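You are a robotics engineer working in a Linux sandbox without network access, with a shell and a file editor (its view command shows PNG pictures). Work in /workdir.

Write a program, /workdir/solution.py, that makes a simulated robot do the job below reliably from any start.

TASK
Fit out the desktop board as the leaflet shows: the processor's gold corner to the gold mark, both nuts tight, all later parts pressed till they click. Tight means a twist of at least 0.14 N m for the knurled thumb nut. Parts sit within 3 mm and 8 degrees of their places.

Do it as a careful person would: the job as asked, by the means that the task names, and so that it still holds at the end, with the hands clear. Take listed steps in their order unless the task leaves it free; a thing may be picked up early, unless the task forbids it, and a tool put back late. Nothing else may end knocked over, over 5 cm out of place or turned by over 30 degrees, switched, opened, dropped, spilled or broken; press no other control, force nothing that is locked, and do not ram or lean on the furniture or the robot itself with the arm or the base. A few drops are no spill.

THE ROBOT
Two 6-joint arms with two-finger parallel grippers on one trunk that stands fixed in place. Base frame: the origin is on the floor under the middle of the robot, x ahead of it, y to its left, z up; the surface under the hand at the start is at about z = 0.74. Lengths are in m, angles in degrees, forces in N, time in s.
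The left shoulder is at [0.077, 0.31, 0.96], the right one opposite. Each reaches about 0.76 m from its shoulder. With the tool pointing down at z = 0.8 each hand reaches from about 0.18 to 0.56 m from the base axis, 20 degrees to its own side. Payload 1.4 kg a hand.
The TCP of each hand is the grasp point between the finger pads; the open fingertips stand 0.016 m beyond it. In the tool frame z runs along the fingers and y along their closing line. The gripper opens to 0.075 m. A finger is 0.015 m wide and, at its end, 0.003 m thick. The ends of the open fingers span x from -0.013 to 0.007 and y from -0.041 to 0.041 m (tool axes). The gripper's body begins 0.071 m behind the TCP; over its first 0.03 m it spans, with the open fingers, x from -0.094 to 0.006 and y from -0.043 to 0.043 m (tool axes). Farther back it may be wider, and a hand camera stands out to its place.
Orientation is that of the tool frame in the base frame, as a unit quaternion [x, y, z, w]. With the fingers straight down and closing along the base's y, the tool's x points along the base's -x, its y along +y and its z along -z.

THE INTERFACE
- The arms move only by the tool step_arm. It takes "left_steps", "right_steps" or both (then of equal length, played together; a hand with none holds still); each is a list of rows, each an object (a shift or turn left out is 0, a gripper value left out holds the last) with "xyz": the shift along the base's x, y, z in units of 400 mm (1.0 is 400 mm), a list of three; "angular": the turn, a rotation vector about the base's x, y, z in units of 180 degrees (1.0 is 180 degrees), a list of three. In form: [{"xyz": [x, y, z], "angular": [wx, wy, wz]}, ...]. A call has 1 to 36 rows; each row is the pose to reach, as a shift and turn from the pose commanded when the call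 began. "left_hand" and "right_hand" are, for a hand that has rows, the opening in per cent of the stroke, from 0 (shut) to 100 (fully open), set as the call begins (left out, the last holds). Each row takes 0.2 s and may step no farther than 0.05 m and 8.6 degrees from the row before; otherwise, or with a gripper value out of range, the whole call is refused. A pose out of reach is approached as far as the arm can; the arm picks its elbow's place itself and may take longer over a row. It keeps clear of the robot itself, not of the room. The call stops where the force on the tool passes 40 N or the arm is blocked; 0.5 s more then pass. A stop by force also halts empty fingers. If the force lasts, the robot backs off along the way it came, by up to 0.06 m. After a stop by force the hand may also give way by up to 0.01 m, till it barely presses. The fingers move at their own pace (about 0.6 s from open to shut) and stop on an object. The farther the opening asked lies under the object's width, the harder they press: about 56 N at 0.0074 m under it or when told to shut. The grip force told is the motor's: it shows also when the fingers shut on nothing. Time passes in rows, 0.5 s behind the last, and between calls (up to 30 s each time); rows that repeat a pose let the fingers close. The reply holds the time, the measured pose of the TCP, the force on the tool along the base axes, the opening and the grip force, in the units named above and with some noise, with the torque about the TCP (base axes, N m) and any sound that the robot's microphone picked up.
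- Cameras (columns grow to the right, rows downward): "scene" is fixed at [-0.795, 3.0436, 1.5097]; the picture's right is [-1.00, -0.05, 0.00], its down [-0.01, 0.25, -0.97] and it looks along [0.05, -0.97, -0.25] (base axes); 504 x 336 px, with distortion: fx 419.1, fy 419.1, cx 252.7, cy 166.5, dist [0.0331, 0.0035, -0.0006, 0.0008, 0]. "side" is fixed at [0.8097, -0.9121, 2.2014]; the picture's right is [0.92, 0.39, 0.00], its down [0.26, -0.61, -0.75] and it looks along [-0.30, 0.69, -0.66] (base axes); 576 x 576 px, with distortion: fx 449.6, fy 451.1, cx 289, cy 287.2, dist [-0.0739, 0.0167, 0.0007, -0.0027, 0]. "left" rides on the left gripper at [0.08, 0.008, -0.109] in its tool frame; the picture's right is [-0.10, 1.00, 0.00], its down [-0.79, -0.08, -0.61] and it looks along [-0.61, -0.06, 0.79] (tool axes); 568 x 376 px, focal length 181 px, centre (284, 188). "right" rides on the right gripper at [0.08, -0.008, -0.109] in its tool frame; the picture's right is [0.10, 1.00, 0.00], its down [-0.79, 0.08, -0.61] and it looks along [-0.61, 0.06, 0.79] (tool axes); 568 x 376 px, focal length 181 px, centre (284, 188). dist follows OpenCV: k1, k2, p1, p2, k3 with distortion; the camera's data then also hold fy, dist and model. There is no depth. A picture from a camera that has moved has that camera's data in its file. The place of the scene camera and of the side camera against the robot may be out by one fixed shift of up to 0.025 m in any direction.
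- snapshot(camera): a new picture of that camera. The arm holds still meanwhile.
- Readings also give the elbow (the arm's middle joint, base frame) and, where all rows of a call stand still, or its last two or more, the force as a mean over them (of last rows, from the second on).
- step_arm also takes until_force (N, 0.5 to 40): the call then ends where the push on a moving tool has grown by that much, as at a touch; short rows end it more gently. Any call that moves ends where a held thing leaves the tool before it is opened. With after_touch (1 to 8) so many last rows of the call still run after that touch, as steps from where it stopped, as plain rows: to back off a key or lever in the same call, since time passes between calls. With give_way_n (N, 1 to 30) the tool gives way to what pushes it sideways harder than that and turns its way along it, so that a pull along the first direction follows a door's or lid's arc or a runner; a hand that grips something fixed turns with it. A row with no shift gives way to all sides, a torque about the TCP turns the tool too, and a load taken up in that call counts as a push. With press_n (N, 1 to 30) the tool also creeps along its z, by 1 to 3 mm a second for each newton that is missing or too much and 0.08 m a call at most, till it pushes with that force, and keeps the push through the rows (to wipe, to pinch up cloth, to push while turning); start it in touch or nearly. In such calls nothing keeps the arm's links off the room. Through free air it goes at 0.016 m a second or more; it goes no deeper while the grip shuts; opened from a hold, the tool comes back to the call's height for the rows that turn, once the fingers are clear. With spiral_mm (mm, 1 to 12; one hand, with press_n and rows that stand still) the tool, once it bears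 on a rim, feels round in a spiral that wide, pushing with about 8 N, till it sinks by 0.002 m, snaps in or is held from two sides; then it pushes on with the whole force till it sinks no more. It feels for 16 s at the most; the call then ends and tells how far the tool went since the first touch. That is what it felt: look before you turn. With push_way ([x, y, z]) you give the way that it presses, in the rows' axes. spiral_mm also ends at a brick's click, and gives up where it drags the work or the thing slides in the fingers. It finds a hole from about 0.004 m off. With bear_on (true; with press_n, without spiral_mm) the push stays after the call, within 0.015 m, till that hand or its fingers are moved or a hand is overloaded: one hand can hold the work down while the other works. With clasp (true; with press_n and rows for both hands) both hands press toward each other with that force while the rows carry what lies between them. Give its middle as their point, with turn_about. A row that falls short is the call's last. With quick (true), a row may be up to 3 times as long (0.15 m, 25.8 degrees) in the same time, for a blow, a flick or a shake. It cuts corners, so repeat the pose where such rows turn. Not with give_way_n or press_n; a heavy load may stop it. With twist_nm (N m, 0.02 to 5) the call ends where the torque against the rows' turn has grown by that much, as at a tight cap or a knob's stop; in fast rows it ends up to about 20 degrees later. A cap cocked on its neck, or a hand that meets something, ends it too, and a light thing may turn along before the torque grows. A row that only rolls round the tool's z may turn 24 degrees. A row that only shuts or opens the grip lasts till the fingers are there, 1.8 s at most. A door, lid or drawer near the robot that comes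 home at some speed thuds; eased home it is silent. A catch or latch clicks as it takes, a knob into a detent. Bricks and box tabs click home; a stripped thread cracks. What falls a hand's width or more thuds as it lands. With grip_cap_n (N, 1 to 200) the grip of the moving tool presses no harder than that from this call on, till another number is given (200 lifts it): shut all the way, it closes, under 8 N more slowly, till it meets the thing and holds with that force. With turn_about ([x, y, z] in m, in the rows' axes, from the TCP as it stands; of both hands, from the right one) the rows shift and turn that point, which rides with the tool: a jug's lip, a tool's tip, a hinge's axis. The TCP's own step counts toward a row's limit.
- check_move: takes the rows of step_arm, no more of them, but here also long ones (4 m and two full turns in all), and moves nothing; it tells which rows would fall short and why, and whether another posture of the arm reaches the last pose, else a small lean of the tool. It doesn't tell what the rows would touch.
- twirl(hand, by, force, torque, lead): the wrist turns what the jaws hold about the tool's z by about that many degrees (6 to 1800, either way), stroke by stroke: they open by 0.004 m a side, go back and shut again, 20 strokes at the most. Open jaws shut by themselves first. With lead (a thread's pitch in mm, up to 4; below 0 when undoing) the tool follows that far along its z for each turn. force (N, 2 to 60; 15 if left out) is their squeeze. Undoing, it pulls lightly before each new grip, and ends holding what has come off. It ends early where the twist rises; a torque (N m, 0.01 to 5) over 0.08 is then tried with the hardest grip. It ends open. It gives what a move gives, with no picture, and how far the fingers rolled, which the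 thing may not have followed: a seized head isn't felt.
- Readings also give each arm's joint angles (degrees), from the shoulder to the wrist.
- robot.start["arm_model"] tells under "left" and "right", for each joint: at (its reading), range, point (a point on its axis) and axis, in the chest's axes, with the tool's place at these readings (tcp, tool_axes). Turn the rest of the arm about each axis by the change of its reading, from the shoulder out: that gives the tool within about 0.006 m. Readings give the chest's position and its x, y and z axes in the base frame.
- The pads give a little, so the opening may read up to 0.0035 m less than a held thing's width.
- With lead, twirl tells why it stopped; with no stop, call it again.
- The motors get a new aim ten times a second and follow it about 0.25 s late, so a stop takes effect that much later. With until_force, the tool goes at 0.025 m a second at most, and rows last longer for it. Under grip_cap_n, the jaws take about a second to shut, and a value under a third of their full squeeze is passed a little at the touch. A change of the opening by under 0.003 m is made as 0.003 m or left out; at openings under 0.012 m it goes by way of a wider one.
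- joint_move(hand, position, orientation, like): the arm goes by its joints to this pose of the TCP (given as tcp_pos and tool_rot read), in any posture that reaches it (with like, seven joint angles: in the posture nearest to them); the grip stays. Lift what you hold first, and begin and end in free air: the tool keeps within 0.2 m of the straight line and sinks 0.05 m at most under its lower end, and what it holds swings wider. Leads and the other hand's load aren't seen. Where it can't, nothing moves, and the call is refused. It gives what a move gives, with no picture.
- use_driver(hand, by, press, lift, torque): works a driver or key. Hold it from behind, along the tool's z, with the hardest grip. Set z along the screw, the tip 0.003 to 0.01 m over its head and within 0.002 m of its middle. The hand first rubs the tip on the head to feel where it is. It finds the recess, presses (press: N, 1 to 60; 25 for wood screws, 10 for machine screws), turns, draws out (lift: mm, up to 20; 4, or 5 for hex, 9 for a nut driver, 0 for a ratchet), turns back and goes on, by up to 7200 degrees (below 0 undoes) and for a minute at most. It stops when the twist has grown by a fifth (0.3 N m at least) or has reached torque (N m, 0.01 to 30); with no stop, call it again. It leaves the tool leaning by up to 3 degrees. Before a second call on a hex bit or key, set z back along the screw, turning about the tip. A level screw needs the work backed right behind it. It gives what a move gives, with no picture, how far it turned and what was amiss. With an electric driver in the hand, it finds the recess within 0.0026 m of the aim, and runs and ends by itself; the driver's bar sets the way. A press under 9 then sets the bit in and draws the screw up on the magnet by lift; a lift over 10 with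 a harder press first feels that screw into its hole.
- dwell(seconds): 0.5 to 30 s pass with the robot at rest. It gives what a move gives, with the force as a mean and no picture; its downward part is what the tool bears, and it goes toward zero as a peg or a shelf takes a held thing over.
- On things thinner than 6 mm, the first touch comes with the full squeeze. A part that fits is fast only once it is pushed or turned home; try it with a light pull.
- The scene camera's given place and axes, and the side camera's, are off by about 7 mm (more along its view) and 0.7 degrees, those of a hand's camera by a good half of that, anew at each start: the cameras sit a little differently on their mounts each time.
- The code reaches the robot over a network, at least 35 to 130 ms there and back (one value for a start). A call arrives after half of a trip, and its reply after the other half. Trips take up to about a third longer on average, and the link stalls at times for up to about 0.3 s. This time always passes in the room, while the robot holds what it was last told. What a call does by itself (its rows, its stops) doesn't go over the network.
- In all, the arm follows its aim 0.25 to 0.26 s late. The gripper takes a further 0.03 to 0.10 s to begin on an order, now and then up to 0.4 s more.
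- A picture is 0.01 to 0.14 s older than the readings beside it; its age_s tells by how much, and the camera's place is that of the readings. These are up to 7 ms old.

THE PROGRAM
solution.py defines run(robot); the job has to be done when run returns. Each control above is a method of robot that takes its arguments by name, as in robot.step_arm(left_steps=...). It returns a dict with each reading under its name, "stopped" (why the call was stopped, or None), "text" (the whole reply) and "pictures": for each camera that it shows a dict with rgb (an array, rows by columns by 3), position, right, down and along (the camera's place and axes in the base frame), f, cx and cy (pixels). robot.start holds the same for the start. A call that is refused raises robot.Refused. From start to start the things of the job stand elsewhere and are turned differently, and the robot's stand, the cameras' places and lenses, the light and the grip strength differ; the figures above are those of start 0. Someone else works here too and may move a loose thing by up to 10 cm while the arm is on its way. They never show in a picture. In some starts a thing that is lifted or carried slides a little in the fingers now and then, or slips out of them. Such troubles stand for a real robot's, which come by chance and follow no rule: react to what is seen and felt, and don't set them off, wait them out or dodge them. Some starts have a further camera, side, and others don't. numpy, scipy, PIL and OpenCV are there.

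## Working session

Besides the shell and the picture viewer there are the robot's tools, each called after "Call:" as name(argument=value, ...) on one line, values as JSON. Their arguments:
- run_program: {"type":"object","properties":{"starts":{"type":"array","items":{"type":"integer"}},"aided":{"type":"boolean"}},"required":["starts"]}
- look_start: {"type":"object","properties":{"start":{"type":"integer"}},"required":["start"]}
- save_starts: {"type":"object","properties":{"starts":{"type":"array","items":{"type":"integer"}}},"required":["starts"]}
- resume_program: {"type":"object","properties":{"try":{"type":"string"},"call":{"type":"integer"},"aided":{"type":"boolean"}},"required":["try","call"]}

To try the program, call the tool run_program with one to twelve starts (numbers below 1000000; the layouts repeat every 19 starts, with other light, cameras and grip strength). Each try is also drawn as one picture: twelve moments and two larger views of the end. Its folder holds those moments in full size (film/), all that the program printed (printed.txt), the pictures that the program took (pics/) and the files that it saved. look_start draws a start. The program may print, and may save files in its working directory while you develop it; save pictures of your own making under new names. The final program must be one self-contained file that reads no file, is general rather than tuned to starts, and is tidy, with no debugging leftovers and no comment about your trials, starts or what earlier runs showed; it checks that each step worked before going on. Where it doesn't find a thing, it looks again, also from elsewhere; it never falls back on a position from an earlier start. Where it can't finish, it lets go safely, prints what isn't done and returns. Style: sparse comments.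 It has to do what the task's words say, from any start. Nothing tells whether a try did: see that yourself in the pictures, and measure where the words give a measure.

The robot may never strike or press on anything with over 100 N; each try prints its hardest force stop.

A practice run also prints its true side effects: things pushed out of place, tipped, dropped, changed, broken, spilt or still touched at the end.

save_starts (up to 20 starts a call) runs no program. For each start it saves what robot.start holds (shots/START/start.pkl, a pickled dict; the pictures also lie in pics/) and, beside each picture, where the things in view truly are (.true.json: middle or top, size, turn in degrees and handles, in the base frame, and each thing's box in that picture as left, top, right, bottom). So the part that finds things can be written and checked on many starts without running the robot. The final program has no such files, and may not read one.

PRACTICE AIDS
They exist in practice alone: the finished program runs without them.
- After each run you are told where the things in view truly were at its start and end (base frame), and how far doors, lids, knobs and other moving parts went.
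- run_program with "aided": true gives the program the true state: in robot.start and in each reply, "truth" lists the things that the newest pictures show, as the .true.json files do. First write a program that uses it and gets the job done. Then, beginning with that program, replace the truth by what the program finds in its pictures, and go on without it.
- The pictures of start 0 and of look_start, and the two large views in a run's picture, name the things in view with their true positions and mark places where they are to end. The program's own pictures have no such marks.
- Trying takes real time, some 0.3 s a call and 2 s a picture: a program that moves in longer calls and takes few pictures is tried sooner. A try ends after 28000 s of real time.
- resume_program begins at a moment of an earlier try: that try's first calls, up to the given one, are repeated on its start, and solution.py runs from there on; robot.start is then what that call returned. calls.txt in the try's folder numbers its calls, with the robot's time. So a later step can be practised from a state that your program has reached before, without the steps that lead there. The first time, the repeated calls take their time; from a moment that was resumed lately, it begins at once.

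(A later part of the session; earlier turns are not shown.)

```bash
cd /workdir; ls; wc -l src/*.py
```

```text
__pycache__
boards.pkl
caldata.pkl
data
dev
kin8.pkl
look.py
mk.sh
n.sh
pics
poses8.pkl
pv.py
runs
sfm.py
sfm8.pkl
shots
show.py
solution.py
src
start0
t46.py
t50.py
t51.py
t52.py
t53.py
t54.py
t55.py
t56.py
t57.py
t58.py
t59.py
t60.py
t61.py
t62.py
t65.py
t66.py
t67.py
t68.py
t69.py
t70.py
tab.py
tools
v
vw.py
x10.py
x5.py
x6.py
x7.py
x8.py
x9.py
xlib.py
   160 src/a_geom.py
   131 src/b_render.py
   179 src/c_models.py
   157 src/d_track.py
   158 src/e_calib.py
   103 src/f_arm.py
    93 src/g_terrain.py
   208 src/h_find.py
    82 src/i_kinds.py
   187 src/j_scene.py
    87 src/k_grasp.py
   151 src/l_plan.py
   228 src/m_hand.py
   274 src/n_look.py
   146 src/o_pick.py
   175 src/p_seat.py
    79 src/q_job.py
   104 src/z_dev.py
  2702 total
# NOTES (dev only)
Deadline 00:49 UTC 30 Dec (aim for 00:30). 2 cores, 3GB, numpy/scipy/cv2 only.
```

```bash
cd /workdir; cat src/a_geom.py src/f_arm.py src/g_terrain.py
```

```text
"""Fits out the desktop board with two arms, guided by the two hand cameras."""
import itertools
import re

import cv2
import numpy as np
from scipy.optimize import linprog
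from scipy.spatial.transform import Rotation

MM = 1e-3
DEG = np.pi / 180
SIDE = {'left': 1, 'right': -1}
OTHER = {'left': 'right', 'right': 'left'}
X, Y, Z = np.eye(3)


# ---------------------------------------------------------------- geometry

def turn(axis, angle):
    """Rotation matrices about a coordinate axis, for one angle or an array of them."""
    c, s = np.cos(angle), np.sin(angle)
    R = np.zeros(np.shape(angle) + (3, 3))
    i, j = (axis + 1) % 3, (axis + 2) % 3
    R[..., axis, axis], R[..., i, i], R[..., j, j], R[..., j, i], R[..., i, j] = 1, c, c, s, -s
    return R


def rx(angle):
    return turn(0, angle)


def ry(angle):
    return turn(1, angle)


def rz(angle):
    return turn(2, angle)


def pose(R=np.eye(3), p=(0, 0, 0)):
    T = np.zeros(np.broadcast_shapes(np.shape(R)[:-2], np.shape(p)[:-1]) + (4, 4))
    T[..., :3, :3], T[..., :3, 3], T[..., 3, 3] = R, p, 1
    return T


def inv(T):
    R = np.swapaxes(T[..., :3, :3], -1, -2)
    return pose(R, -(R @ T[..., :3, 3:])[..., 0])


def apply(T, points):
    return points @ np.swapaxes(T[..., :3, :3], -1, -2) + T[..., None, :3, 3].reshape(
        T.shape[:-2] + (1,) * (np.ndim(points) > 1) + (3,))


def rotvec(R):
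    return Rotation.from_matrix(R).as_rotvec()


def rotmat(w):
    return Rotation.from_rotvec(w).as_matrix()


def moved(T, step):
    """T shifted by step[:3] and turned by step[3:] about its own origin, in the outer axes."""
    return pose(rotmat(step[3:]) @ T[:3, :3], T[:3, 3] + step[:3])


def shifted(T, shift):
    return pose(T[..., :3, :3], T[..., :3, 3] + shift)


def difference(A, B):
    """The step for which moved(B, step) is A."""
    return np.r_[A[:3, 3] - B[:3, 3], rotvec(A[:3, :3] @ B[:3, :3].T)]


def norm(v):
    return np.linalg.norm(v, axis=-1)


def spread(shift, angle):
    """A diagonal pose covariance from standard deviations in mm and degrees."""
    return np.diag(np.r_[np.ones(3) * shift * MM, np.ones(3) * angle * DEG] ** 2)


# ---------------------------------------------------------------- arm kinematics

TOOL = np.array([[0., 0, 1], [0, 1, 0], [-1, 0, 0]])
AXES = (2, 1, 1, 1, 2, 0)
LINKS = np.array([(0.02, 0, 0), (0, 0, 0.264), (0.245, 0, 0.06), (0.074, 0, 0), (0, 0, 0), (0.1663, 0, -0.044)])
LOW = np.array([-140, -88, -60, -88, -88, -118]) * DEG
HIGH = np.array([140, 118, 66, 88, 88, 118]) * DEG
RAKE = ry(-0.95 * DEG)


def shoulder(side):
    return np.array([0.06, 0.3 * SIDE[side], 0.96])


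def chain(side, q):
    """Tool pose, joint origins and joint axes, for one set of joint angles or an array of them."""
    p, R, origins, axes = shoulder(side) + 0 * q[..., :3], RAKE, [], []
    for j in range(6):
        R = R @ turn(AXES[j], q[..., j])
        origins.append(p)
        axes.append(R[..., AXES[j]])
        p = p + R @ LINKS[j]
    return pose(R @ TOOL, p), np.stack(origins, -2), np.stack(axes, -2)


def fk(side, q):
    return chain(side, q)[0]


def told_pose(side, q):
    """The tool's pose as the robot reckons it, which leaves out the rake of the arm's base."""
    T = fk(side, q)
    return pose(RAKE.T @ T[..., :3, :3], shoulder(side) + (T[..., :3, 3] - shoulder(side)) @ RAKE)


def jacobian(side, q, point=None):
    T, origins, axes = chain(side, q)
    return np.vstack([np.cross(axes, (T[:3, 3] if point is None else point) - origins).T, axes.T])


def ik(side, T, error=np.zeros(6)):
    """Joint angles, and how far their readings are from the nearest limit, which is negative out of reach."""
    R = RAKE.T @ T[..., :3, :3] @ TOOL.T
    w = (T[..., :3, 3] - shoulder(side)) @ RAKE - R @ LINKS[5]
    base = np.arctan2(w[..., 1], w[..., 0])
    R = rz(-base) @ R
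    pitch = np.arctan2(-R[..., 2, 0], R[..., 0, 0])
    x = np.hypot(w[..., 0], w[..., 1]) - LINKS[0, 0] - LINKS[3, 0] * np.cos(pitch)
    z = w[..., 2] + LINKS[3, 0] * np.sin(pitch)
    a, b = norm(LINKS[1]), norm(LINKS[2])
    cosine = (x * x + z * z - a * a - b * b) / (2 * a * b)
    bend = np.arccos(np.clip(cosine, -1, 1))
    upper = np.arctan2(x, z) - np.arctan2(b * np.sin(bend), a + b * np.cos(bend))
    straight = np.arctan2(LINKS[2, 0], LINKS[2, 2])
    elbow = bend - straight
    q = np.stack([base, upper, elbow, pitch - upper - elbow, np.arcsin(np.clip(R[..., 1, 0], -1, 1)),
                  np.arctan2(-R[..., 1, 2], R[..., 1, 1])], -1)
    room = np.minimum(q - error - LOW, HIGH + error - q)
    room[..., 2] = np.minimum(np.cos(LOW[2] + error[2] + straight) - cosine, HIGH[2] + error[2] - elbow)
    return q, room.min(-1)


def pointing(yaw=0.0, tilt=0.0, roll=0.0):
    """Tool axes: fingers down, leaned by tilt toward the heading yaw, and rolled."""
    return rz(yaw) @ ry(-tilt) @ np.diag([-1., 1, -1]) @ rz(roll)


def weight_torque(side, q):
    T, origins, axes = chain(side, q)
    centres = np.array([origins[1:3].mean(0), origins[2:4].mean(0), 0.3 * origins[3] + 0.7 * origins[4],
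                        apply(T, np.array([-0.044, 0, -0.15])), apply(T, np.array([-0.035, 0, -0.09]))])
    weights = -9.81 * np.array([1.4, 1.0, 0.45, 0.4, 0.65])[:, None] * Z
    return np.array([axes[j] @ np.cross(centres - origins[j], weights)[max(0, j - 1):].sum(0) for j in range(6)])


# ---------------------------------------------------------------- driving the arms

FRICTION = DEG * np.array([[0.38, 0.485, 0.28, 0.75, 0.64, 0.66], [0, 0.091, 0.131, 0.29, 0, 0]])
SAG = -DEG * np.array([0, 0.016, 0.041, 0.15, 1, 0])
STIFFNESS = np.array([66, 66, 66, 30, 9, 9.])


def friction(side, q):
    """The middle and the half width of the band of aims that leave the joints at rest."""
    load = weight_torque(side, q)
    return SAG * load, FRICTION[0] + FRICTION[1] * abs(load)


def read_pose(reply, side):
    return pose(Rotation.from_quat(reply[side + '_tool_rot']).as_matrix(), reply[side + '_tcp_pos'])


def nominal_mount(side):
    s = SIDE[side]
    axes = [[-0.0976 * s, -0.78687, -0.60936], [0.99523, -0.0769 * s, -0.0601 * s], [0.00043 * s, -0.61231, 0.79062]]
    return pose(Rotation.from_matrix(axes).as_matrix(), (0.08, 0.008 * s, -0.109))


def read_angles(reply, side):
    """The joint readings, sharpened by the finer reading of the tool's position."""
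    a, s = np.array(reply[side + '_joint angles']) * DEG, SIDE[side]
    q = np.array([-s * a[0], a[1], a[3] - np.pi / 2, a[4], s * (a[5] - np.pi / 2), -s * a[6]])
    J = jacobian(side, q)[:3]
    return q + J.T @ np.linalg.solve(J @ J.T + 0.01 * np.eye(3), reply[side + '_tcp_pos'] - told_pose(side, q)[:3, 3])


class Arm:
    """One arm in the terms of its own readings: what it was told, and where it has got to."""

    BACKLASH = 0.15 * DEG

    def __init__(self, robot, side):
        self.robot, self.side = robot, side
        self.q = self.aim = read_angles(robot.start, side)
        self.lag, self.clicks, self.other = np.zeros(6), 0, None
        self.read(robot.start)

    def take(self, reply, path=()):
        """Takes a reply. A click counts one up, and a pop, with which a part comes out again, one down."""
        for sounds in re.findall('heard:(.*)', reply['text']):
            self.clicks += len(re.findall('click|snap', sounds)) - sounds.count('pop')
        self.read(reply, path)
        self.other.read(reply)

    def read(self, reply, path=()):
        """Takes the readings. Which way each gear last turned is reckoned from the aims on the way."""
        q, last = read_angles(reply, self.side), self.q
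        sag, band = friction(self.side, q)
        for aim in list(path) + [None]:
            now = q if aim is None else np.clip(last, aim - sag - band, aim - sag + band)
            if aim is None and len(path):
                now = np.where(abs(now - last) < 0.7 * DEG, np.where((now - last) * self.lag < 0, last, now), now)
            self.lag, last = np.clip(self.lag + (now - last) / self.BACKLASH, -1, 1), now
        self.q, self.reply = q, reply
        self.opening, self.force = reply[self.side + '_grip_width'], np.array(reply[self.side + '_ft_force'])

    def ramp(self, start, goal, pace=1.0):
        """Joint angles from start to goal in steps that one row allows."""
        ends = fk(self.side, np.linspace(start, goal, 9))
        length = norm(np.diff(ends[:, :3, 3], axis=0)).max() / 0.042
        angle = norm(rotvec(ends[1:, :3, :3] @ ends[:-1, :3, :3].transpose(0, 2, 1))).max() / (7.5 * DEG)
        rows = max(1, int(np.ceil(8 * max(length, angle, abs(goal - start).max() / (8 * 9 * DEG)) / pace)))
        return list(np.linspace(start, goal, rows + 1)[1:])

    def play(self, path, opening=None, rest=2, **options):
        """Follows aims, and rests at the last so that the slow wrist arrives."""
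        path = list(path) + [path[-1]] * rest
        for first in range(0, len(path), 36):
            part = np.array(path[first:first + 36])
            base = told_pose(self.side, self.aim)
            steps = [difference(T, base) for T in told_pose(self.side, part)]
            call = {self.side + '_steps': [{'xyz': list(s[:3] / 0.4), 'angular': list(s[3:] / np.pi)} for s in steps]}
            if opening is not None:
                call[self.side + '_hand'] = float(np.clip(opening / 0.075 * 100, 0, 100))
            reply = self.robot.step_arm(**call, **options)
            self.take(reply, part)
            self.aim, self.peak = part[-1], self.force
            if 'out of reach' in reply['text']:
                reply['stopped'] = reply['stopped'] or 'out of reach'
            if reply['stopped'] or 'press_n' in options:
                self.stay()
                break
        return reply

    def stay(self):
        """Makes the present pose the commanded one, which is unknown after a stop or a press."""
        position, orientation, like = [self.reply[self.side + key] for key in ('_tcp_pos', '_tool_rot', '_joint angles')]
        self.aim = self.q
        try:
            self.take(self.robot.joint_move(hand=self.side, position=position, orientation=orientation, like=like))
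        except self.robot.Refused:
            pass

    def picture(self):
        shot = self.robot.snapshot(camera=self.side)['pictures'][self.side]
        return View(self.side, shot['rgb'], self.q, self.lag, self.opening)



# ---------------------------------------------------------------- room for the hands

class Terrain:
    """The height of everything on the table and of the robot's trunk, and how far points are from it."""

    CORNER, PITCH, SHAPE = np.array([0.08, -0.8]), 0.0015, (620, 1040)
    RADII = np.array([0, 1.5, 3, 4.5, 7.5, 12, 18, 24, 33, 45]) * MM

    def __init__(self, things, level=TABLE_Z):
        height = np.full(self.SHAPE, level, np.float32)
        bodies = [apply(T, s.corners) for model, T in things for s in model.solids if s.hard] + [TRUNK.corners]
        for corners in sorted(bodies, key=lambda c: c[:, 2].max()):
            if corners[:, 2].max() > level:
                outline = cv2.convexHull(np.round((corners[:, 1::-1] - self.CORNER[::-1]) / self.PITCH * 16).astype(np.int32))
                cv2.fillConvexPoly(height, outline, float(corners[:, 2].max()), shift=4)
        levels = [height]
        for step in np.round(np.diff(self.RADII) / self.PITCH).astype(int):
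            levels.append(cv2.dilate(levels[-1], cv2.getStructuringElement(cv2.MORPH_ELLIPSE, (2 * step + 1,) * 2)))
        self.levels = np.stack(levels, -1)
        self.reach = np.r_[0, (self.RADII[1:] + self.RADII[:-1]) / 2].astype(np.float32)

    def height(self, points, level=0):
        cells = np.clip(np.round((points[..., :2] - self.CORNER) / self.PITCH).astype(int), 0, np.subtract(self.SHAPE, 1))
        return self.levels[cells[..., 0], cells[..., 1], level]

    def distance(self, points):
        """Negative within things."""
        above = points[..., 2:].astype(np.float32) - self.height(points, slice(None))
        beside = np.hypot(self.reach, np.maximum(above, 0)).min(-1)
        return np.where(above[..., 0] < 0, above[..., 0], np.minimum(beside, self.RADII[-1]))

    def clearance(self, poses, balls):
        """The least distance of balls, given as x, y, z and radius, at each of the poses."""
        return (self.distance(apply(poses, balls[..., :3])) - balls[..., 3]).min(-1)

    def headroom(self, poses, balls):
        """As clearance, but allowing for things that lie on the table unknown."""
        points = apply(poses, balls[..., :3])
        return (np.minimum(self.distance(points), points[..., 2] - TABLE_Z - 0.025) - balls[..., 3]).min(-1)


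def finger_outline():
    z, back, inner, outer = np.array(FINGER)[::-1].T
    points = []
    for level in (15, 11, 7, 2, -4, -12, -21, -31, -42, -54):
        rear = np.interp(level, z, back)
        for x in np.linspace(rear, 5.5, 3 + int(-rear / 22)):
            for y in (np.interp(level, z, inner), np.interp(level, z, outer))[7 < level < 15:]:
                points += [(x, s * y, level, 0) for s in (1, -1)]
    return np.array(points) * MM


def body_outline():
    """The gripper's body, the camera with its bracket, and the wrist."""
    points = [(x, y, -71, 0) for x in np.linspace(-94, 6, 6) for y in np.linspace(-43, 43, 5)]
    points += [(x, y, -101, 0) for x in (-94, -44, 6) for y in (-44, 0, 44)]
    points += [(87, 0, -118, 19), (62, 0, -133, 10), (35, 0, -149, 10), (8, 0, -160, 14)]
    points += [(-44 + 24 * np.cos(a), 24 * np.sin(a), z, 16) for a in np.arange(6) * np.pi / 3 for z in (-125, -165, -200)]
    return np.array(points) * MM


LINK_RADIUS = 0.05
FINGER_BALLS, BODY_BALLS = finger_outline(), body_outline()
SLIDER_BALLS = MM * np.array([(x, y, z, 0) for x in (-78, -50, -22, 6) for y in (-26, 26) for z in (-62, -76)])


def opened(balls, opening):
    return balls + np.sign(balls) * (0, 0.5, 0, 0) * np.asarray(opening)[..., None, None]


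def hand_balls(opening):
    return np.vstack([opened(FINGER_BALLS, opening), opened(SLIDER_BALLS, opening), BODY_BALLS])


def hand_distance(points, opening, slack=0):
    """How far points in the tool frame are from the fingers, which may open by slack, and from the rest of the hand."""
    x, y, z = np.moveaxis(points, -1, 0) / np.float32(MM)
    y = abs(y)
    gap = y - opening / MM / 2
    outer = np.maximum(5.3 - 0.18 * z, 2.5 - 0.41 * z) + slack / MM / 2
    finger = np.max([x - 5.5, 0.66 * z - 0.75 * x - 14.9, z - 15, -76 - z, -gap, gap - outer], 0)
    body = np.max([x - 14, -94 - x, np.minimum(y - 44, gap - 26 - slack / MM / 2), z + 60, -230 - z], 0)
    camera = np.max([x - 106, -x, y - 20, z + 99, -175 - z], 0)
    return finger * MM, np.minimum(body, camera) * MM


def link_balls(side, q):
    """Balls of LINK_RADIUS along the upper arm and the forearm."""
    origins = chain(side, q)[1]
    return np.stack([origins[..., j, :] * (1 - t) + origins[..., j + 1, :] * t
                     for j in (1, 2) for t in (0.25, 0.5, 0.75, 1)] + [origins[..., 4, :]], -2)
```

```bash
cd /workdir; cat src/c_models.py src/i_kinds.py src/j_scene.py
```

```text
# ---------------------------------------------------------------- the board and its parts

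WHITE, BLACK, SLIT = (185, 185, 178), (52, 52, 54), (40, 40, 40)
SILVER, STEEL, GREY = (165, 168, 170), (130, 132, 136), (92, 94, 100)
GOLD, RED, GREEN = (190, 150, 60), (175, 58, 55), (65, 130, 88)
BLUE, MAT, PINK, WOOD = (48, 76, 130), (65, 104, 131), (190, 152, 162), (190, 162, 115)
GROUNDS = np.float32([MAT, PINK, WOOD])
TABLE_Z, BOARD_Z = 0.74, 0.754
SOCKET = (-48, -15)
STUDS = ((-48, 43), (-48, -73))


def rim(at, inner, wall, height, colour, gap=0):
    x, y = np.divide(inner, 2)
    solids = [box(2 * (x + wall), (s * y, s * (y + wall)), height, colour, at) for s in (1, -1)]
    runs = [(gap / 2, y), (-y, -gap / 2)] if gap else [(-y, y)]
    return solids + [box((s * x, s * (x + wall)), run, height, colour, at) for s in (1, -1) for run in runs]


def tray(at, inner, wall, floor, height, colour, gap=0):
    return rim(at, inner, wall, (0, height), colour, gap) + [box(*inner, (0, floor), colour, at)]


def slot(at, outer, height, colour, wall=2.3):
    return [box(*outer, (0, height), colour, at),
            box(*np.subtract(outer, 2 * wall), (0, height + 0.03), np.multiply(colour, 0.3), at, False)]


def board_solids():
    solids = [box(244, 244, (-1.6, 0), BLUE), box(255, 255, (-14, -8.7), BLACK), box(23, 299, (-14, -10.5), BLACK)]
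    solids += [disc((0, y), 9, (-11, -7.2), WHITE) for y in (-139.7, 139.7)]
    solids += [disc((x, y), 6, (0, 1.5), SILVER, hard=False) for x in (-116, 116) for y in (-116, 116)]
    solids += tray(SOCKET, (40.5, 40.5), 3, 3, 5.7, WHITE, 20) + tray((62, 38), (36.6, 36.6), 1.9, 1.5, 4, BLACK, 20)
    solids += tray((14, -20), (22.6, 80.7), 1.9, 2, 9, BLACK, 34) + [box(22, (22.3, 27.5), (0, 5.5), WHITE, (14, 0))]
    solids += tray((104, 102), (12.8, 12.8), 2, 1, 4.3, WHITE)
    for y in (18, -48):
        solids += tray((-109, y), (14.6, 56.6), 1.8, 1, 3.5, BLACK, 26)
    for at, length in (((58, -14), 27.4), ((54, -70), 31.4), ((62, 98), 19.4), ((104, 66), 19.4), ((108, -50), 89.4)):
        solids += slot(at, (7.4, length), 6.2, WHITE, 1.8)
    solids += slot((18, 50), (8.1, 24.3), 8.5, BLACK, 2)
    for y, colour in ((106, WHITE), (96, BLACK), (86, WHITE), (76, BLACK)):
        solids += slot((-42, y), (138.2, 7.5), 6, colour, 2.4)
        solids += [box(5, 7.5, (0, 10.6), colour, (-42 + x, y)) for x in (-71.6, 71.6)]
    for at in STUDS:
        solids += [disc(at, 9, (0, 13.8), STEEL), disc(at, 5, (13.8, 31.5), SILVER)]
    for x, length, height in ((-16, 24, 27.6), (-46, 22, 15.6), (-72, 18, 29.6), (-96, 18, 25.6)):
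        solids.append(box(length, 22, (0, height), SILVER, (x, -111)))
    for k in range(10):
        at = (-93.5, 38 - 13 * k)
        solids += [disc(at, 6.1, (0, 6.8), SILVER, sides=8), disc(at, 4.2, (0, 6.85), (160, 70, 75), 2, False, 8)]
    return solids + [prism([(-85, 28.5), (-85, 16), (-72.5, 16)], 2, (0, 0.05), GOLD, False)]


BOARD = Model(board_solids())


FOAMS = {'network card': ((3, -36), (38, 61), 27), 'wireless module': ((-61, -36), (17, 36), 23),
         'start button': ((-104, -74), (16, 28), 15), 'security module': ((-123, -18), (16, 28), 15),
         'clock cell': ((75, -80), (12, 24), 20), 'video card': ((144, 0), (22, 110), 86)}


def rack_solids():
    solids = [box(318, 212, (0, 5), PINK)] + [box(150, 20, (5, 11), PINK, (-75, y)) for y in (34, 80)]
    for at, size, length in FOAMS.values():
        solids += [box(*size, (5, 11), PINK, at), box(2.8, length, (5, 11.03), SLIT, at, False)]
    return solids


RACK, PAD = Model(rack_solids()), Model([box(150, 212, (0, 5), PINK)])
TRUNK = box(220, 900, (0, 1000), BLACK)
LEAFLET = Model([box((-2, 150), 426, (0, 300), WHITE)])


def processor():
    return [box(40, 40, (0, 3), (55, 80, 62)), box(36.8, 36.8, (3, 7), (175, 176, 177)),
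            prism([(-17, 17), (-5, 17), (-17, 5)], 2, (3, 7.03), GOLD, False)]


def socket_frame():
    return [box((s * 23.5, s * 37), 58, (0, 8), RED) for s in (1, -1)] + [
        box(47, (s * 23.5, s * 29), (0, 8), RED) for s in (1, -1)]


def cooler():
    solids = [box(58, 58, (7.6, 30), STEEL), box(12.7, 116, (4, 7), GREY), box(38, 38, (0, 7.6), BLACK)]
    for y in (-58, 58):
        solids += [disc((0, y), 16, (4, 7), GREY), disc((0, y), 5.6, (4, 7.03), (40, 60, 80), hard=False)]
    return solids + rim((0, 0), (58.4, 58.4), 1.8, (27, 33.5), (70, 72, 76), 30)


def nut():
    return [disc((0, 0), 19.6, (6.8, 24), BLACK, sides=16), disc((0, 0), 13.5, (0, 6.8), BLACK),
            disc((0, 0), 4.6, (0, 24.03), (15, 15, 15), hard=False)]


def fan():
    return [box(58, 58, (0, 14.7), BLACK), disc((0, 0), 55, (0, 14.72), (38, 38, 38), 2, False, 20),
            disc((0, 0), 18, (0, 14.8), (230, 160, 110), 2, False, 16)] + [
        disc((x, y), 4, (0, 15), SILVER, 2, False, 8) for x in (-24.5, 24.5) for y in (-24.5, 24.5)]


def square_sink():
    places = np.linspace(-16.4, 16.4, 7)
    return [box(36, 36, (0, 4), np.multiply(GOLD, 0.5))] + [
        box(3.2, 3.2, (4, 15), np.multiply(GOLD, 0.8), (x, y)) for x in places for y in places]


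def long_sink():
    return [box(14, 56, (0, 9.7), GREY)] + [box(14, 1.1, (9.7, 24), GREY, (0, y)) for y in np.linspace(-27.45, 27.45, 14)]


def cell():
    return [disc((0, 10), 20, 3.2, SILVER, axis=0, sides=20)]


def drive():
    return [box(22, 80, (0, 2), (40, 90, 55)), box(21, (35, 40), (0, 2.05), GOLD, hard=False),
            box(18.3, (-36.4, 32.2), (2, 3.5), (215, 215, 215)), box((5.4, 9.15), (-36.4, 32.2), (2, 3.53), (40, 80, 150), hard=False)]


def drive_sink():
    return [box(22, 80, (0, 11), (42, 66, 116))]


def memory():
    return [box(133, 7, (4.4, 34), RED), box((31, 62), 7.4, (29, 34.2), (200, 200, 200), hard=False),
            box((-66, 8), 2, (0, 4.4), GOLD), box((10, 66), 2, (0, 4.4), GOLD)]


def module(width, length, top, tongue, colour):
    return [box(width, length, (5, top), colour), box(2.2, tongue, (0, 5), GOLD)]


def wireless():
    return module(9, 30, 32, 22, SILVER) + [disc((0, y), 4, (32, 35), GOLD, sides=8) for y in (-8, 8)]


def start_button():
    return module(12.5, 20, 20, 14, (210, 170, 30)) + [disc((0, 0), 11, (20, 22), BLACK)]


def security():
    return module(8, 18, 24, 14, (110, 70, 150))


def buzzer():
    return [disc((0, 0), 12, (0, 16), BLACK, sides=16), disc((0, 0), 2.5, (0, 16.1), SILVER, 2, False, 8)]


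def network_card():
    return [box(2, (-38, 26), (5, 52), GREEN), box(2, (-13, -6), (0, 5), GOLD), box(2, (-4, 13), (0, 5), GOLD),
            box((-15, 1), (-40, -38), (7, 54), SILVER)]


def video_card():
    solids = [box(2, (-72, 73), (5, 68), (25, 30, 28)), box((-16, -1), (-68, 72), (9, 65), BLACK),
              box((-16, 1), (-73.2, -72), (6, 70), SILVER), box((-12, -4), (-55, 60), (10, 65.1), (60, 170, 80), hard=False)]
    return solids + [disc((y, 37), 14, (-16.3, -2), (60, 150, 80), 0, False) for y in (-32, 35)]


FINGER = ((14.6, -7, 0.05, 2.7), (-12.2, -30.5, 0.85, 7.5), (-54, -67.6, 3.5, 24.7), (-62, -75, 3.8, 25))


def fingers(opening):
    """Both fingers in the tool frame, from sections that give z, the back's x, and the inner and outer y."""
    sections = [[((back, 5.5), s * (opening / MM / 2 + np.array([inner, outer])), z) for z, back, inner, outer in FINGER]
                for s in (1, -1)]
    return Model([taper(a, b, BLACK) for finger in sections for a, b in zip(finger, finger[1:])])


def palm(opening):
    """The gripper's body, the fingers' sliders and the wrist."""
    return Model([box((-94, 6), 88, (-101, -71), BLACK), box((-80, 6), opening / MM + 52, (-76, -60), BLACK),
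                  box((-70, 14), 76, (-90, -76), BLACK), disc((-44, 0), 76, (-166, -100), BLACK)])


CAMERA_CASE = Model([box((66, 108), 46, (-140, -100), BLACK), box((0, 80), 24, (-170, -125), BLACK)])



# ---------------------------------------------------------------- the leaflet

RESTS = {'up': np.eye(3), 'front': ry(-np.pi / 2), 'back': ry(np.pi / 2), 'left': rx(-np.pi / 2), 'right': rx(np.pi / 2),
         'down': rx(np.pi)}


HOMES = {'memory stick': (0, (-75.5, 33.8, 6), (-75.5, 80.3, 6)), 'video card': (0, (144.5, 0, 6)), 'clock cell': (0, (76, -79, 5)),
         'processor': (1, (-36, 67, 13)), 'socket frame': (1, (-29, -60, 13)), 'stick drive': (1, (43, 51.5, 13)),
         'drive heat sink': (1, (47, -59, 13))}


DIAGONALS = [(1, 2, angle) for angle in (-35, -25, 25, 35)]


class Kind:
    """A kind of part. turns: how often it fits in a full turn. entry: its height over the seat at the first touch.

    Its rests are named after the side that lies below, the usual ones before the bar."""

    def __init__(self, name, solids, seats, turns, entry, rests, body=None, skews=()):
        self.name, self.model, self.turns, self.entry = name, Model(solids), turns, entry * MM
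        self.seats = [pose(p=np.array(seat) * MM) for seat in seats]
        self.skin, self.radius = Skin(self.model), norm(self.model.high - self.model.middle)
        self.rests = {name: RESTS[name] for name in rests.replace('|', '').split()}
        self.clicks = name not in ('processor', 'socket frame', 'cooler', 'thumb nut')
        self.stop = 0.005 if name == 'thumb nut' else 0
        self.usual = rests.split('|')[0].split()
        self.body, self.skews = body or [solid for solid in solids if solid.hard], skews
        self.twins = pose(rz(np.arange(turns or 24) * 2 * np.pi / (turns or 24)))
        self.hull = np.vstack([solid.corners for solid in self.body] + [self.skin.points[::4]])

    def apart(self, A, B):
        """The distance and the angle between two poses, as far as they can be told apart."""
        turned = A[:3, :3].T @ B[:3, :3]
        cosine = (np.einsum('nij,ij->n', self.twins[:, :3, :3], turned).max() - 1) / 2 if self.turns else turned[2, 2]
        return norm(apply(A, self.model.middle) - apply(B, self.model.middle)), np.arccos(np.clip(cosine, -1, 1))

    def lying(self, rest, yaw, at):
        """Poses on a rest, with the part's middle over the given points and its lowest corner on their level."""
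        R = self.rests[rest]
        drop = ((self.model.corners - self.model.middle) @ R[2]).min()
        R = rz(yaw) @ R
        return pose(R, at - drop * Z - R @ self.model.middle)


def leaflet():
    return [
        [Kind('processor', processor(), [(*SOCKET, 3)], 1, 2.7, 'up |', [box(40, 40, (0, 7), SILVER)])],
        [Kind('socket frame', socket_frame(), [(*SOCKET, 0)], 2, 5.7, 'up |', [box(74, 58, (0, 8), RED)])],
        [Kind('cooler', cooler(), [(*SOCKET, 10)], 2, 17.5, 'up | front')],
        [Kind('thumb nut', nut(), [(*at, 17) for at in STUDS], 0, 14.5, 'up | front down')],
        [Kind('fan', fan(), [(*SOCKET, 40)], 4, 3.5, 'up | down')],
        [Kind('square heat sink', square_sink(), [(62, 38, 1.5)], 4, 2.5, 'up | front down', [box(36, 36, (0, 15), GOLD)]),
         Kind('long heat sink', long_sink(), [(-109, 18, 1), (-109, -48, 1)], 2, 2.5, 'front | up down', [box(14, 56, (0, 24), GREY)])],
        [Kind('clock cell', cell(), [(18, 50, 1)], 2, 7.5, 'up | front'),
         Kind('stick drive', drive(), [(14, -20, 2)], 1, 7, 'up |')],
        [Kind('drive heat sink', drive_sink(), [(14, -20, 5.5)], 2, 3.5, 'up | front')],
        [Kind('memory stick', memory(), [(-42, 86, 1.5), (-42, 106, 1.5)], 1, 4.5, 'up | left right')],
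        [Kind('security module', security(), [(104, 66, 1.2)], 2, 5, 'front | up left down', None, DIAGONALS),
         Kind('buzzer', buzzer(), [(104, 102, 1)], 0, 3.3, 'front | up down'),
         Kind('start button', start_button(), [(62, 98, 1.2)], 2, 5, 'front | up left down', None, DIAGONALS),
         Kind('wireless module', wireless(), [(58, -14, 1.2)], 2, 5, 'front | up left')],
        [Kind('network card', network_card(), [(54, -70, 1.2)], 1, 5, 'front | back up')],
        [Kind('video card', video_card(), [(108, -50, 1.2)], 1, 5, 'up | front back')]]


class Part:
    """One part: its pose, if known. Its state is home, loose, held, astray on the board, or seated."""

    def __init__(self, kind, number):
        self.kind, self.model, homes = kind, kind.model, HOMES.get(kind.name)
        self.home, self.state = homes and (homes[0], homes[1 + number]), 'home' if homes else 'loose'
        self.T, self.last, self.trust, self.fast = None, None, 0, False

    def lose(self, place):
        self.T, self.last, self.state, self.trust = None, place, 'loose', 0

    @property
    def middle(self):
        return apply(self.T, self.model.middle)


# ---------------------------------------------------------------- what lies where

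class Scene:
    def __init__(self, board, kinds, views):
        self.board, self.views = board, list(views)
        self.parts = [Part(kind, k) for kind in kinds for k in range(len(kind.seats))]
        self.yaws = np.arctan2(board[1, 0], board[0, 0]) + np.arange(-16, 16.1, 1) * DEG
        self.pads, self.walls = [], []
        self.find_ground()

    def things(self, but=()):
        return [(p.model, p.T) for p in self.parts if p.T is not None and p.state != 'held' and p not in but]

    def around(self, but=()):
        return [(BOARD, self.board)] + self.pads + self.things(but)

    def terrain(self, but=()):
        return Terrain(self.around(but) + self.walls)

    def loose(self, but):
        """The room beside the parts that a touch would shift or topple."""
        return Terrain(self.things([p for p in self.parts if p is but or p.state == 'seated']), 0)

    def covered(self, view):
        return view.blocked | outline_mask(view.camera, bodies_of([(BOARD, self.board)] + view.hand + self.walls), 1)

    def backdrop(self, view):
        """The pixels that show the hand, the board or what is beyond the table."""
        if view.backdrop is None:
            sight = rays(view.camera, np.stack(np.indices((HEIGHT, WIDTH), np.float32)[::-1], -1))
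            ground = view.camera[:3, 3] + sight * ((TABLE_Z - view.camera[2, 3]) / np.minimum(sight[..., 2:], -1e-6))
            ground = (ground - self.board[:3, 3]) @ self.board[:3, :2]
            within = lambda low, high: ((ground > low) & (ground < high)).all(-1)
            pads = outline_mask(view.camera, bodies_of(self.pads))
            rim = np.ones((5, 5))
            zones = (within(self.mat[0] - 0.008, self.mat[1] + 0.008) & (cv2.erode(pads, rim) == 0), cv2.dilate(pads, rim) > 0,
                     ~within(self.mat[0] + 0.008, self.mat[1] - 0.008) & (cv2.erode(pads, rim) == 0))
            view.strange = strangeness(view, zones)
            view.backdrop = self.covered(view) | ~within(*self.table)
        return view.backdrop

    def hider(self, but=()):
        bodies, masks = bodies_of(self.things(but)), {}

        def hidden(view):
            if view not in masks:
                masks[view] = self.backdrop(view) | outline_mask(view.camera, bodies, 1)
            return masks[view]
        return hidden

    def grounds(self, views):
        """A chart of some views, with how much the mat, a pad and the bare table show at each place of it."""
        chart = Chart(views, TABLE_Z + 0.003, self.covered)
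        seen = [tones(v.crop((0, 0, WIDTH, HEIGHT))) for v in views]
        mat, pink = [chart.blend([np.float32(likeness(s, colour * 0.9, 0.35, 0.2) > -4) for s in seen]) for colour in GROUNDS[:2]]
        return chart, mat, pink, [np.clip(-s[..., 2] / 0.07 - 1, -1, 1) for s in seen]

    def find_pad(self, k, views, grounds):
        """Finds the rack on the left or the pad on the right, and with it the parts that come on it."""
        (chart, mat, pink, wood), model = grounds, (RACK, PAD)[k]
        local = (chart.points - self.board[:3, 3]) @ self.board[:3, :2]
        inside = ((local > self.mat[0] - 0.012) & (local < self.mat[1] + 0.012)).all(-1) & ((local[..., 1] < 0) == k)
        votes = np.where(inside, pink, 0) - mat - np.maximum(chart.blend(wood), 0)
        T = best_place(chart, votes, self.yaws, [(*np.c_[model.low, model.high][:2], 1)])
        covariance = spread(np.array([4, 4, 0.5]), np.array([0.05, 0.05, 1.5]))
        T = Fit(model, T, covariance, clearest(views, T[:3, 3], 0.1, self.covered, 3), lambda v: v.hand, (2, 1, 1)).T
        self.pads[k:k + 1] = [(model, T)]
        self.floor = Terrain([(BOARD, self.board)] + self.pads)
        for part in self.parts:
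            if part.state == 'home' and part.home[0] == k:
                part.T = T @ pose(p=np.array(part.home[1]) * MM)

    def find_ground(self):
        """Finds the mat, the two pads on it and the leaflet behind."""
        chart, mat, _, wood = grounds = self.grounds(self.views)
        local = (chart.points - self.board[:3, 3]) @ self.board[:3, :2]
        on_mat = morph(mat > 0.6, cv2.MORPH_OPEN, 0.008) & (abs(local) < (0.3, 0.5)).all(-1)
        low, high = self.mat = np.percentile(local[on_mat], (0.3, 99.7), axis=0)
        for k in (0, 1):
            self.find_pad(k, self.views, grounds)
        bodies = bodies_of(self.things())
        votes = chart.blend(wood, [outline_mask(v.camera, bodies, 3) for v in self.views])
        votes *= (local[..., 0] > high[0] + 0.004) & (abs(local[..., 1]) < 0.36)
        edge = [((-0.025, 0.05), (-0.24, 0.24), 1), ((0, 0.05), (-0.21, 0.21), -1)]
        self.walls.append((LEAFLET, best_place(chart, votes, self.yaws, edge)))
        self.table = low - (0.03, 0.03), high + (0.16, 0.012)
        self.on_table = ((local > self.table[0]) & (local < self.table[1])).all(-1)

    def level(self, places):
        return self.floor.height(places)

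    def settle(self, kind, T):
        """Lets a part sink and tip till it rests on what lies under it."""
        for _ in range(2):
            points, middle = apply(T, kind.hull), apply(T, kind.model.middle)
            slopes = np.c_[np.ones(len(points)), (points - middle)[:, 1::-1] * (1, -1)]
            step = linprog((1, 0, 0), -slopes, points[:, 2] - self.level(points), bounds=[(None, None)] + [(-0.2, 0.2)] * 2).x
            T = pose(rotmat([*step[1:], 0]), middle + step[0] * Z) @ shifted(T, -middle)
        return T

    def search(self, kind, views, place, reach, hidden, most=1):
        """The likeliest poses of a part within reach of a place, each with its score and the share of it that agrees."""
        views = clearest(views, place, kind.radius, hidden, 3)
        match = Match(kind.skin, views, place, 1.5 * kind.radius + reach, hidden)
        step = max(0.004, kind.radius / 5)
        offsets = np.arange(-int(reach / step), int(reach / step) + 1) * step
        at = place + np.array(list(itertools.product(offsets, offsets, [0])))
        at[:, 2] = np.minimum(self.level(at), TABLE_Z + 0.005)
        starts, odds, found = [], [], []
        for rest in kind.rests:
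            turns = kind.turns if rest in ('up', 'down') else 1
            yaws = np.arange(0, 2 * np.pi / turns - 0.01, np.pi / 8) if turns else np.zeros(1)
            poses = kind.lying(rest, yaws[:, None], at)
            score = match.rate(poses.reshape(-1, 4, 4))[0].reshape(len(yaws), -1)
            best = np.argsort(-score.max(1))[:4 + 2 * most]
            starts.append(poses[best, score.argmax(1)[best]])
            odds += [1 if rest in kind.usual else 0.8] * len(best)
        poses, scores = match.climb(np.vstack(starts), step / 2, np.pi / 16)
        for k in np.argsort(-scores * odds):
            if len(found) < most and all(kind.apart(poses[k], f[0])[1] > 25 * DEG for f in found):
                (score,), (area,) = match.rate(poses[[k]])
                (wider,), (wide_area,) = match.rate(poses[[k]], 1.35)
                score = (score - max(0, wider - score + 0.2 * (wide_area - area))) * odds[k]
                found.append((poses[k], score, score / (area + 0.05 * kind.radius ** 2)))
        return found

    def measure(self, part, T, covariance, views, rounds=(2, 1, 1)):
        around = self.around([part])
        return Fit(part.model, T, covariance, views, lambda view: view.hand + around, rounds)

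    def blobs(self, views, hidden):
        """The places on the table that show something unknown, each with its size, and how well each place is seen."""
        chart = Chart(views, TABLE_Z + 0.01, hidden)
        strange = chart.blend([v.strange for v in views]) * self.on_table
        return peaks(blur(strange, 1) > 0.45, chart, 0.0022, 0.009), chart

    def unexplained(self, views):
        """The places on the mat that show something unknown, or that no view shows well."""
        found, chart = self.blobs(views, self.hider())
        local = (chart.points - self.board[:3, 3]) @ self.board[:3, :2]
        free = self.terrain().height(chart.points) < TABLE_Z + 0.012
        unseen = (chart.seen < 0.08) & free & ((local > self.mat[0]) & (local < self.mat[1])).all(-1) & (abs(local) > 0.13).any(-1)
        gaps = peaks(unseen, chart, 0.007, 0.06)
        return [place for place, size in found if size > 0.004][:5] + [place for place, _ in gaps][:4]

    def review(self, views, but):
        """Checks the loose parts that these views show well, and looks for those that have been moved."""
        moved_parts = []
        for part in self.parts:
            if views and part is not but and part.state == 'loose' and part.T is not None:
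                hidden, view = self.hider([part]), views[0]
                if sharpness(view, part.middle) > 0.4 and in_sight(view, apply(part.T, part.kind.hull), hidden(view)).all():
                    if self.search(part.kind, views, part.middle, 0.006, hidden)[0][2] < 0.1:
                        moved_parts.append(part)
        for part in moved_parts:
            note('gone', part.kind.name, part.middle)
            part.lose(part.middle)
        if views and any(part.T is None for part in self.parts):
            self.find([part for part in self.parts if part.T is None], views, 0.3)

    def find(self, parts, views, least=0.15):
        """Looks for parts all over the table. What explains the most is taken first."""
        for part in parts:
            part.T, part.trust = None, 0
        hidden, found = self.hider(), []
        for place, size in self.blobs(views, hidden)[0]:
            for kind in {p.kind: 0 for p in parts}:
                sizes = np.sort(kind.model.high - kind.model.low)
                if size > 0.12 * sizes[1]:
                    found.append((kind, *self.search(kind, views, place, 0.005 + 0.25 * kind.radius, hidden)[0], None))
        while found:
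            best = max(found, key=lambda f: f[2] * max(f[3], 0))
            found = [f for f in found if f is not best]
            kind, T, score, share, judged = best
            waiting = [p for p in parts if p.kind is kind and p.T is None]
            if share < least or not waiting:
                continue
            if judged is hidden:
                waiting[0].T, waiting[0].trust = T, share
                hidden = self.hider()
            else:
                place = apply(T, kind.model.middle)
                if all(norm(place - p.middle) > 0.4 * (kind.radius + p.kind.radius) or p.state == 'held'
                       for p in self.parts if p.T is not None):
                    found.append((kind, *self.search(kind, views, place, 0.004, hidden)[0], hidden))
```

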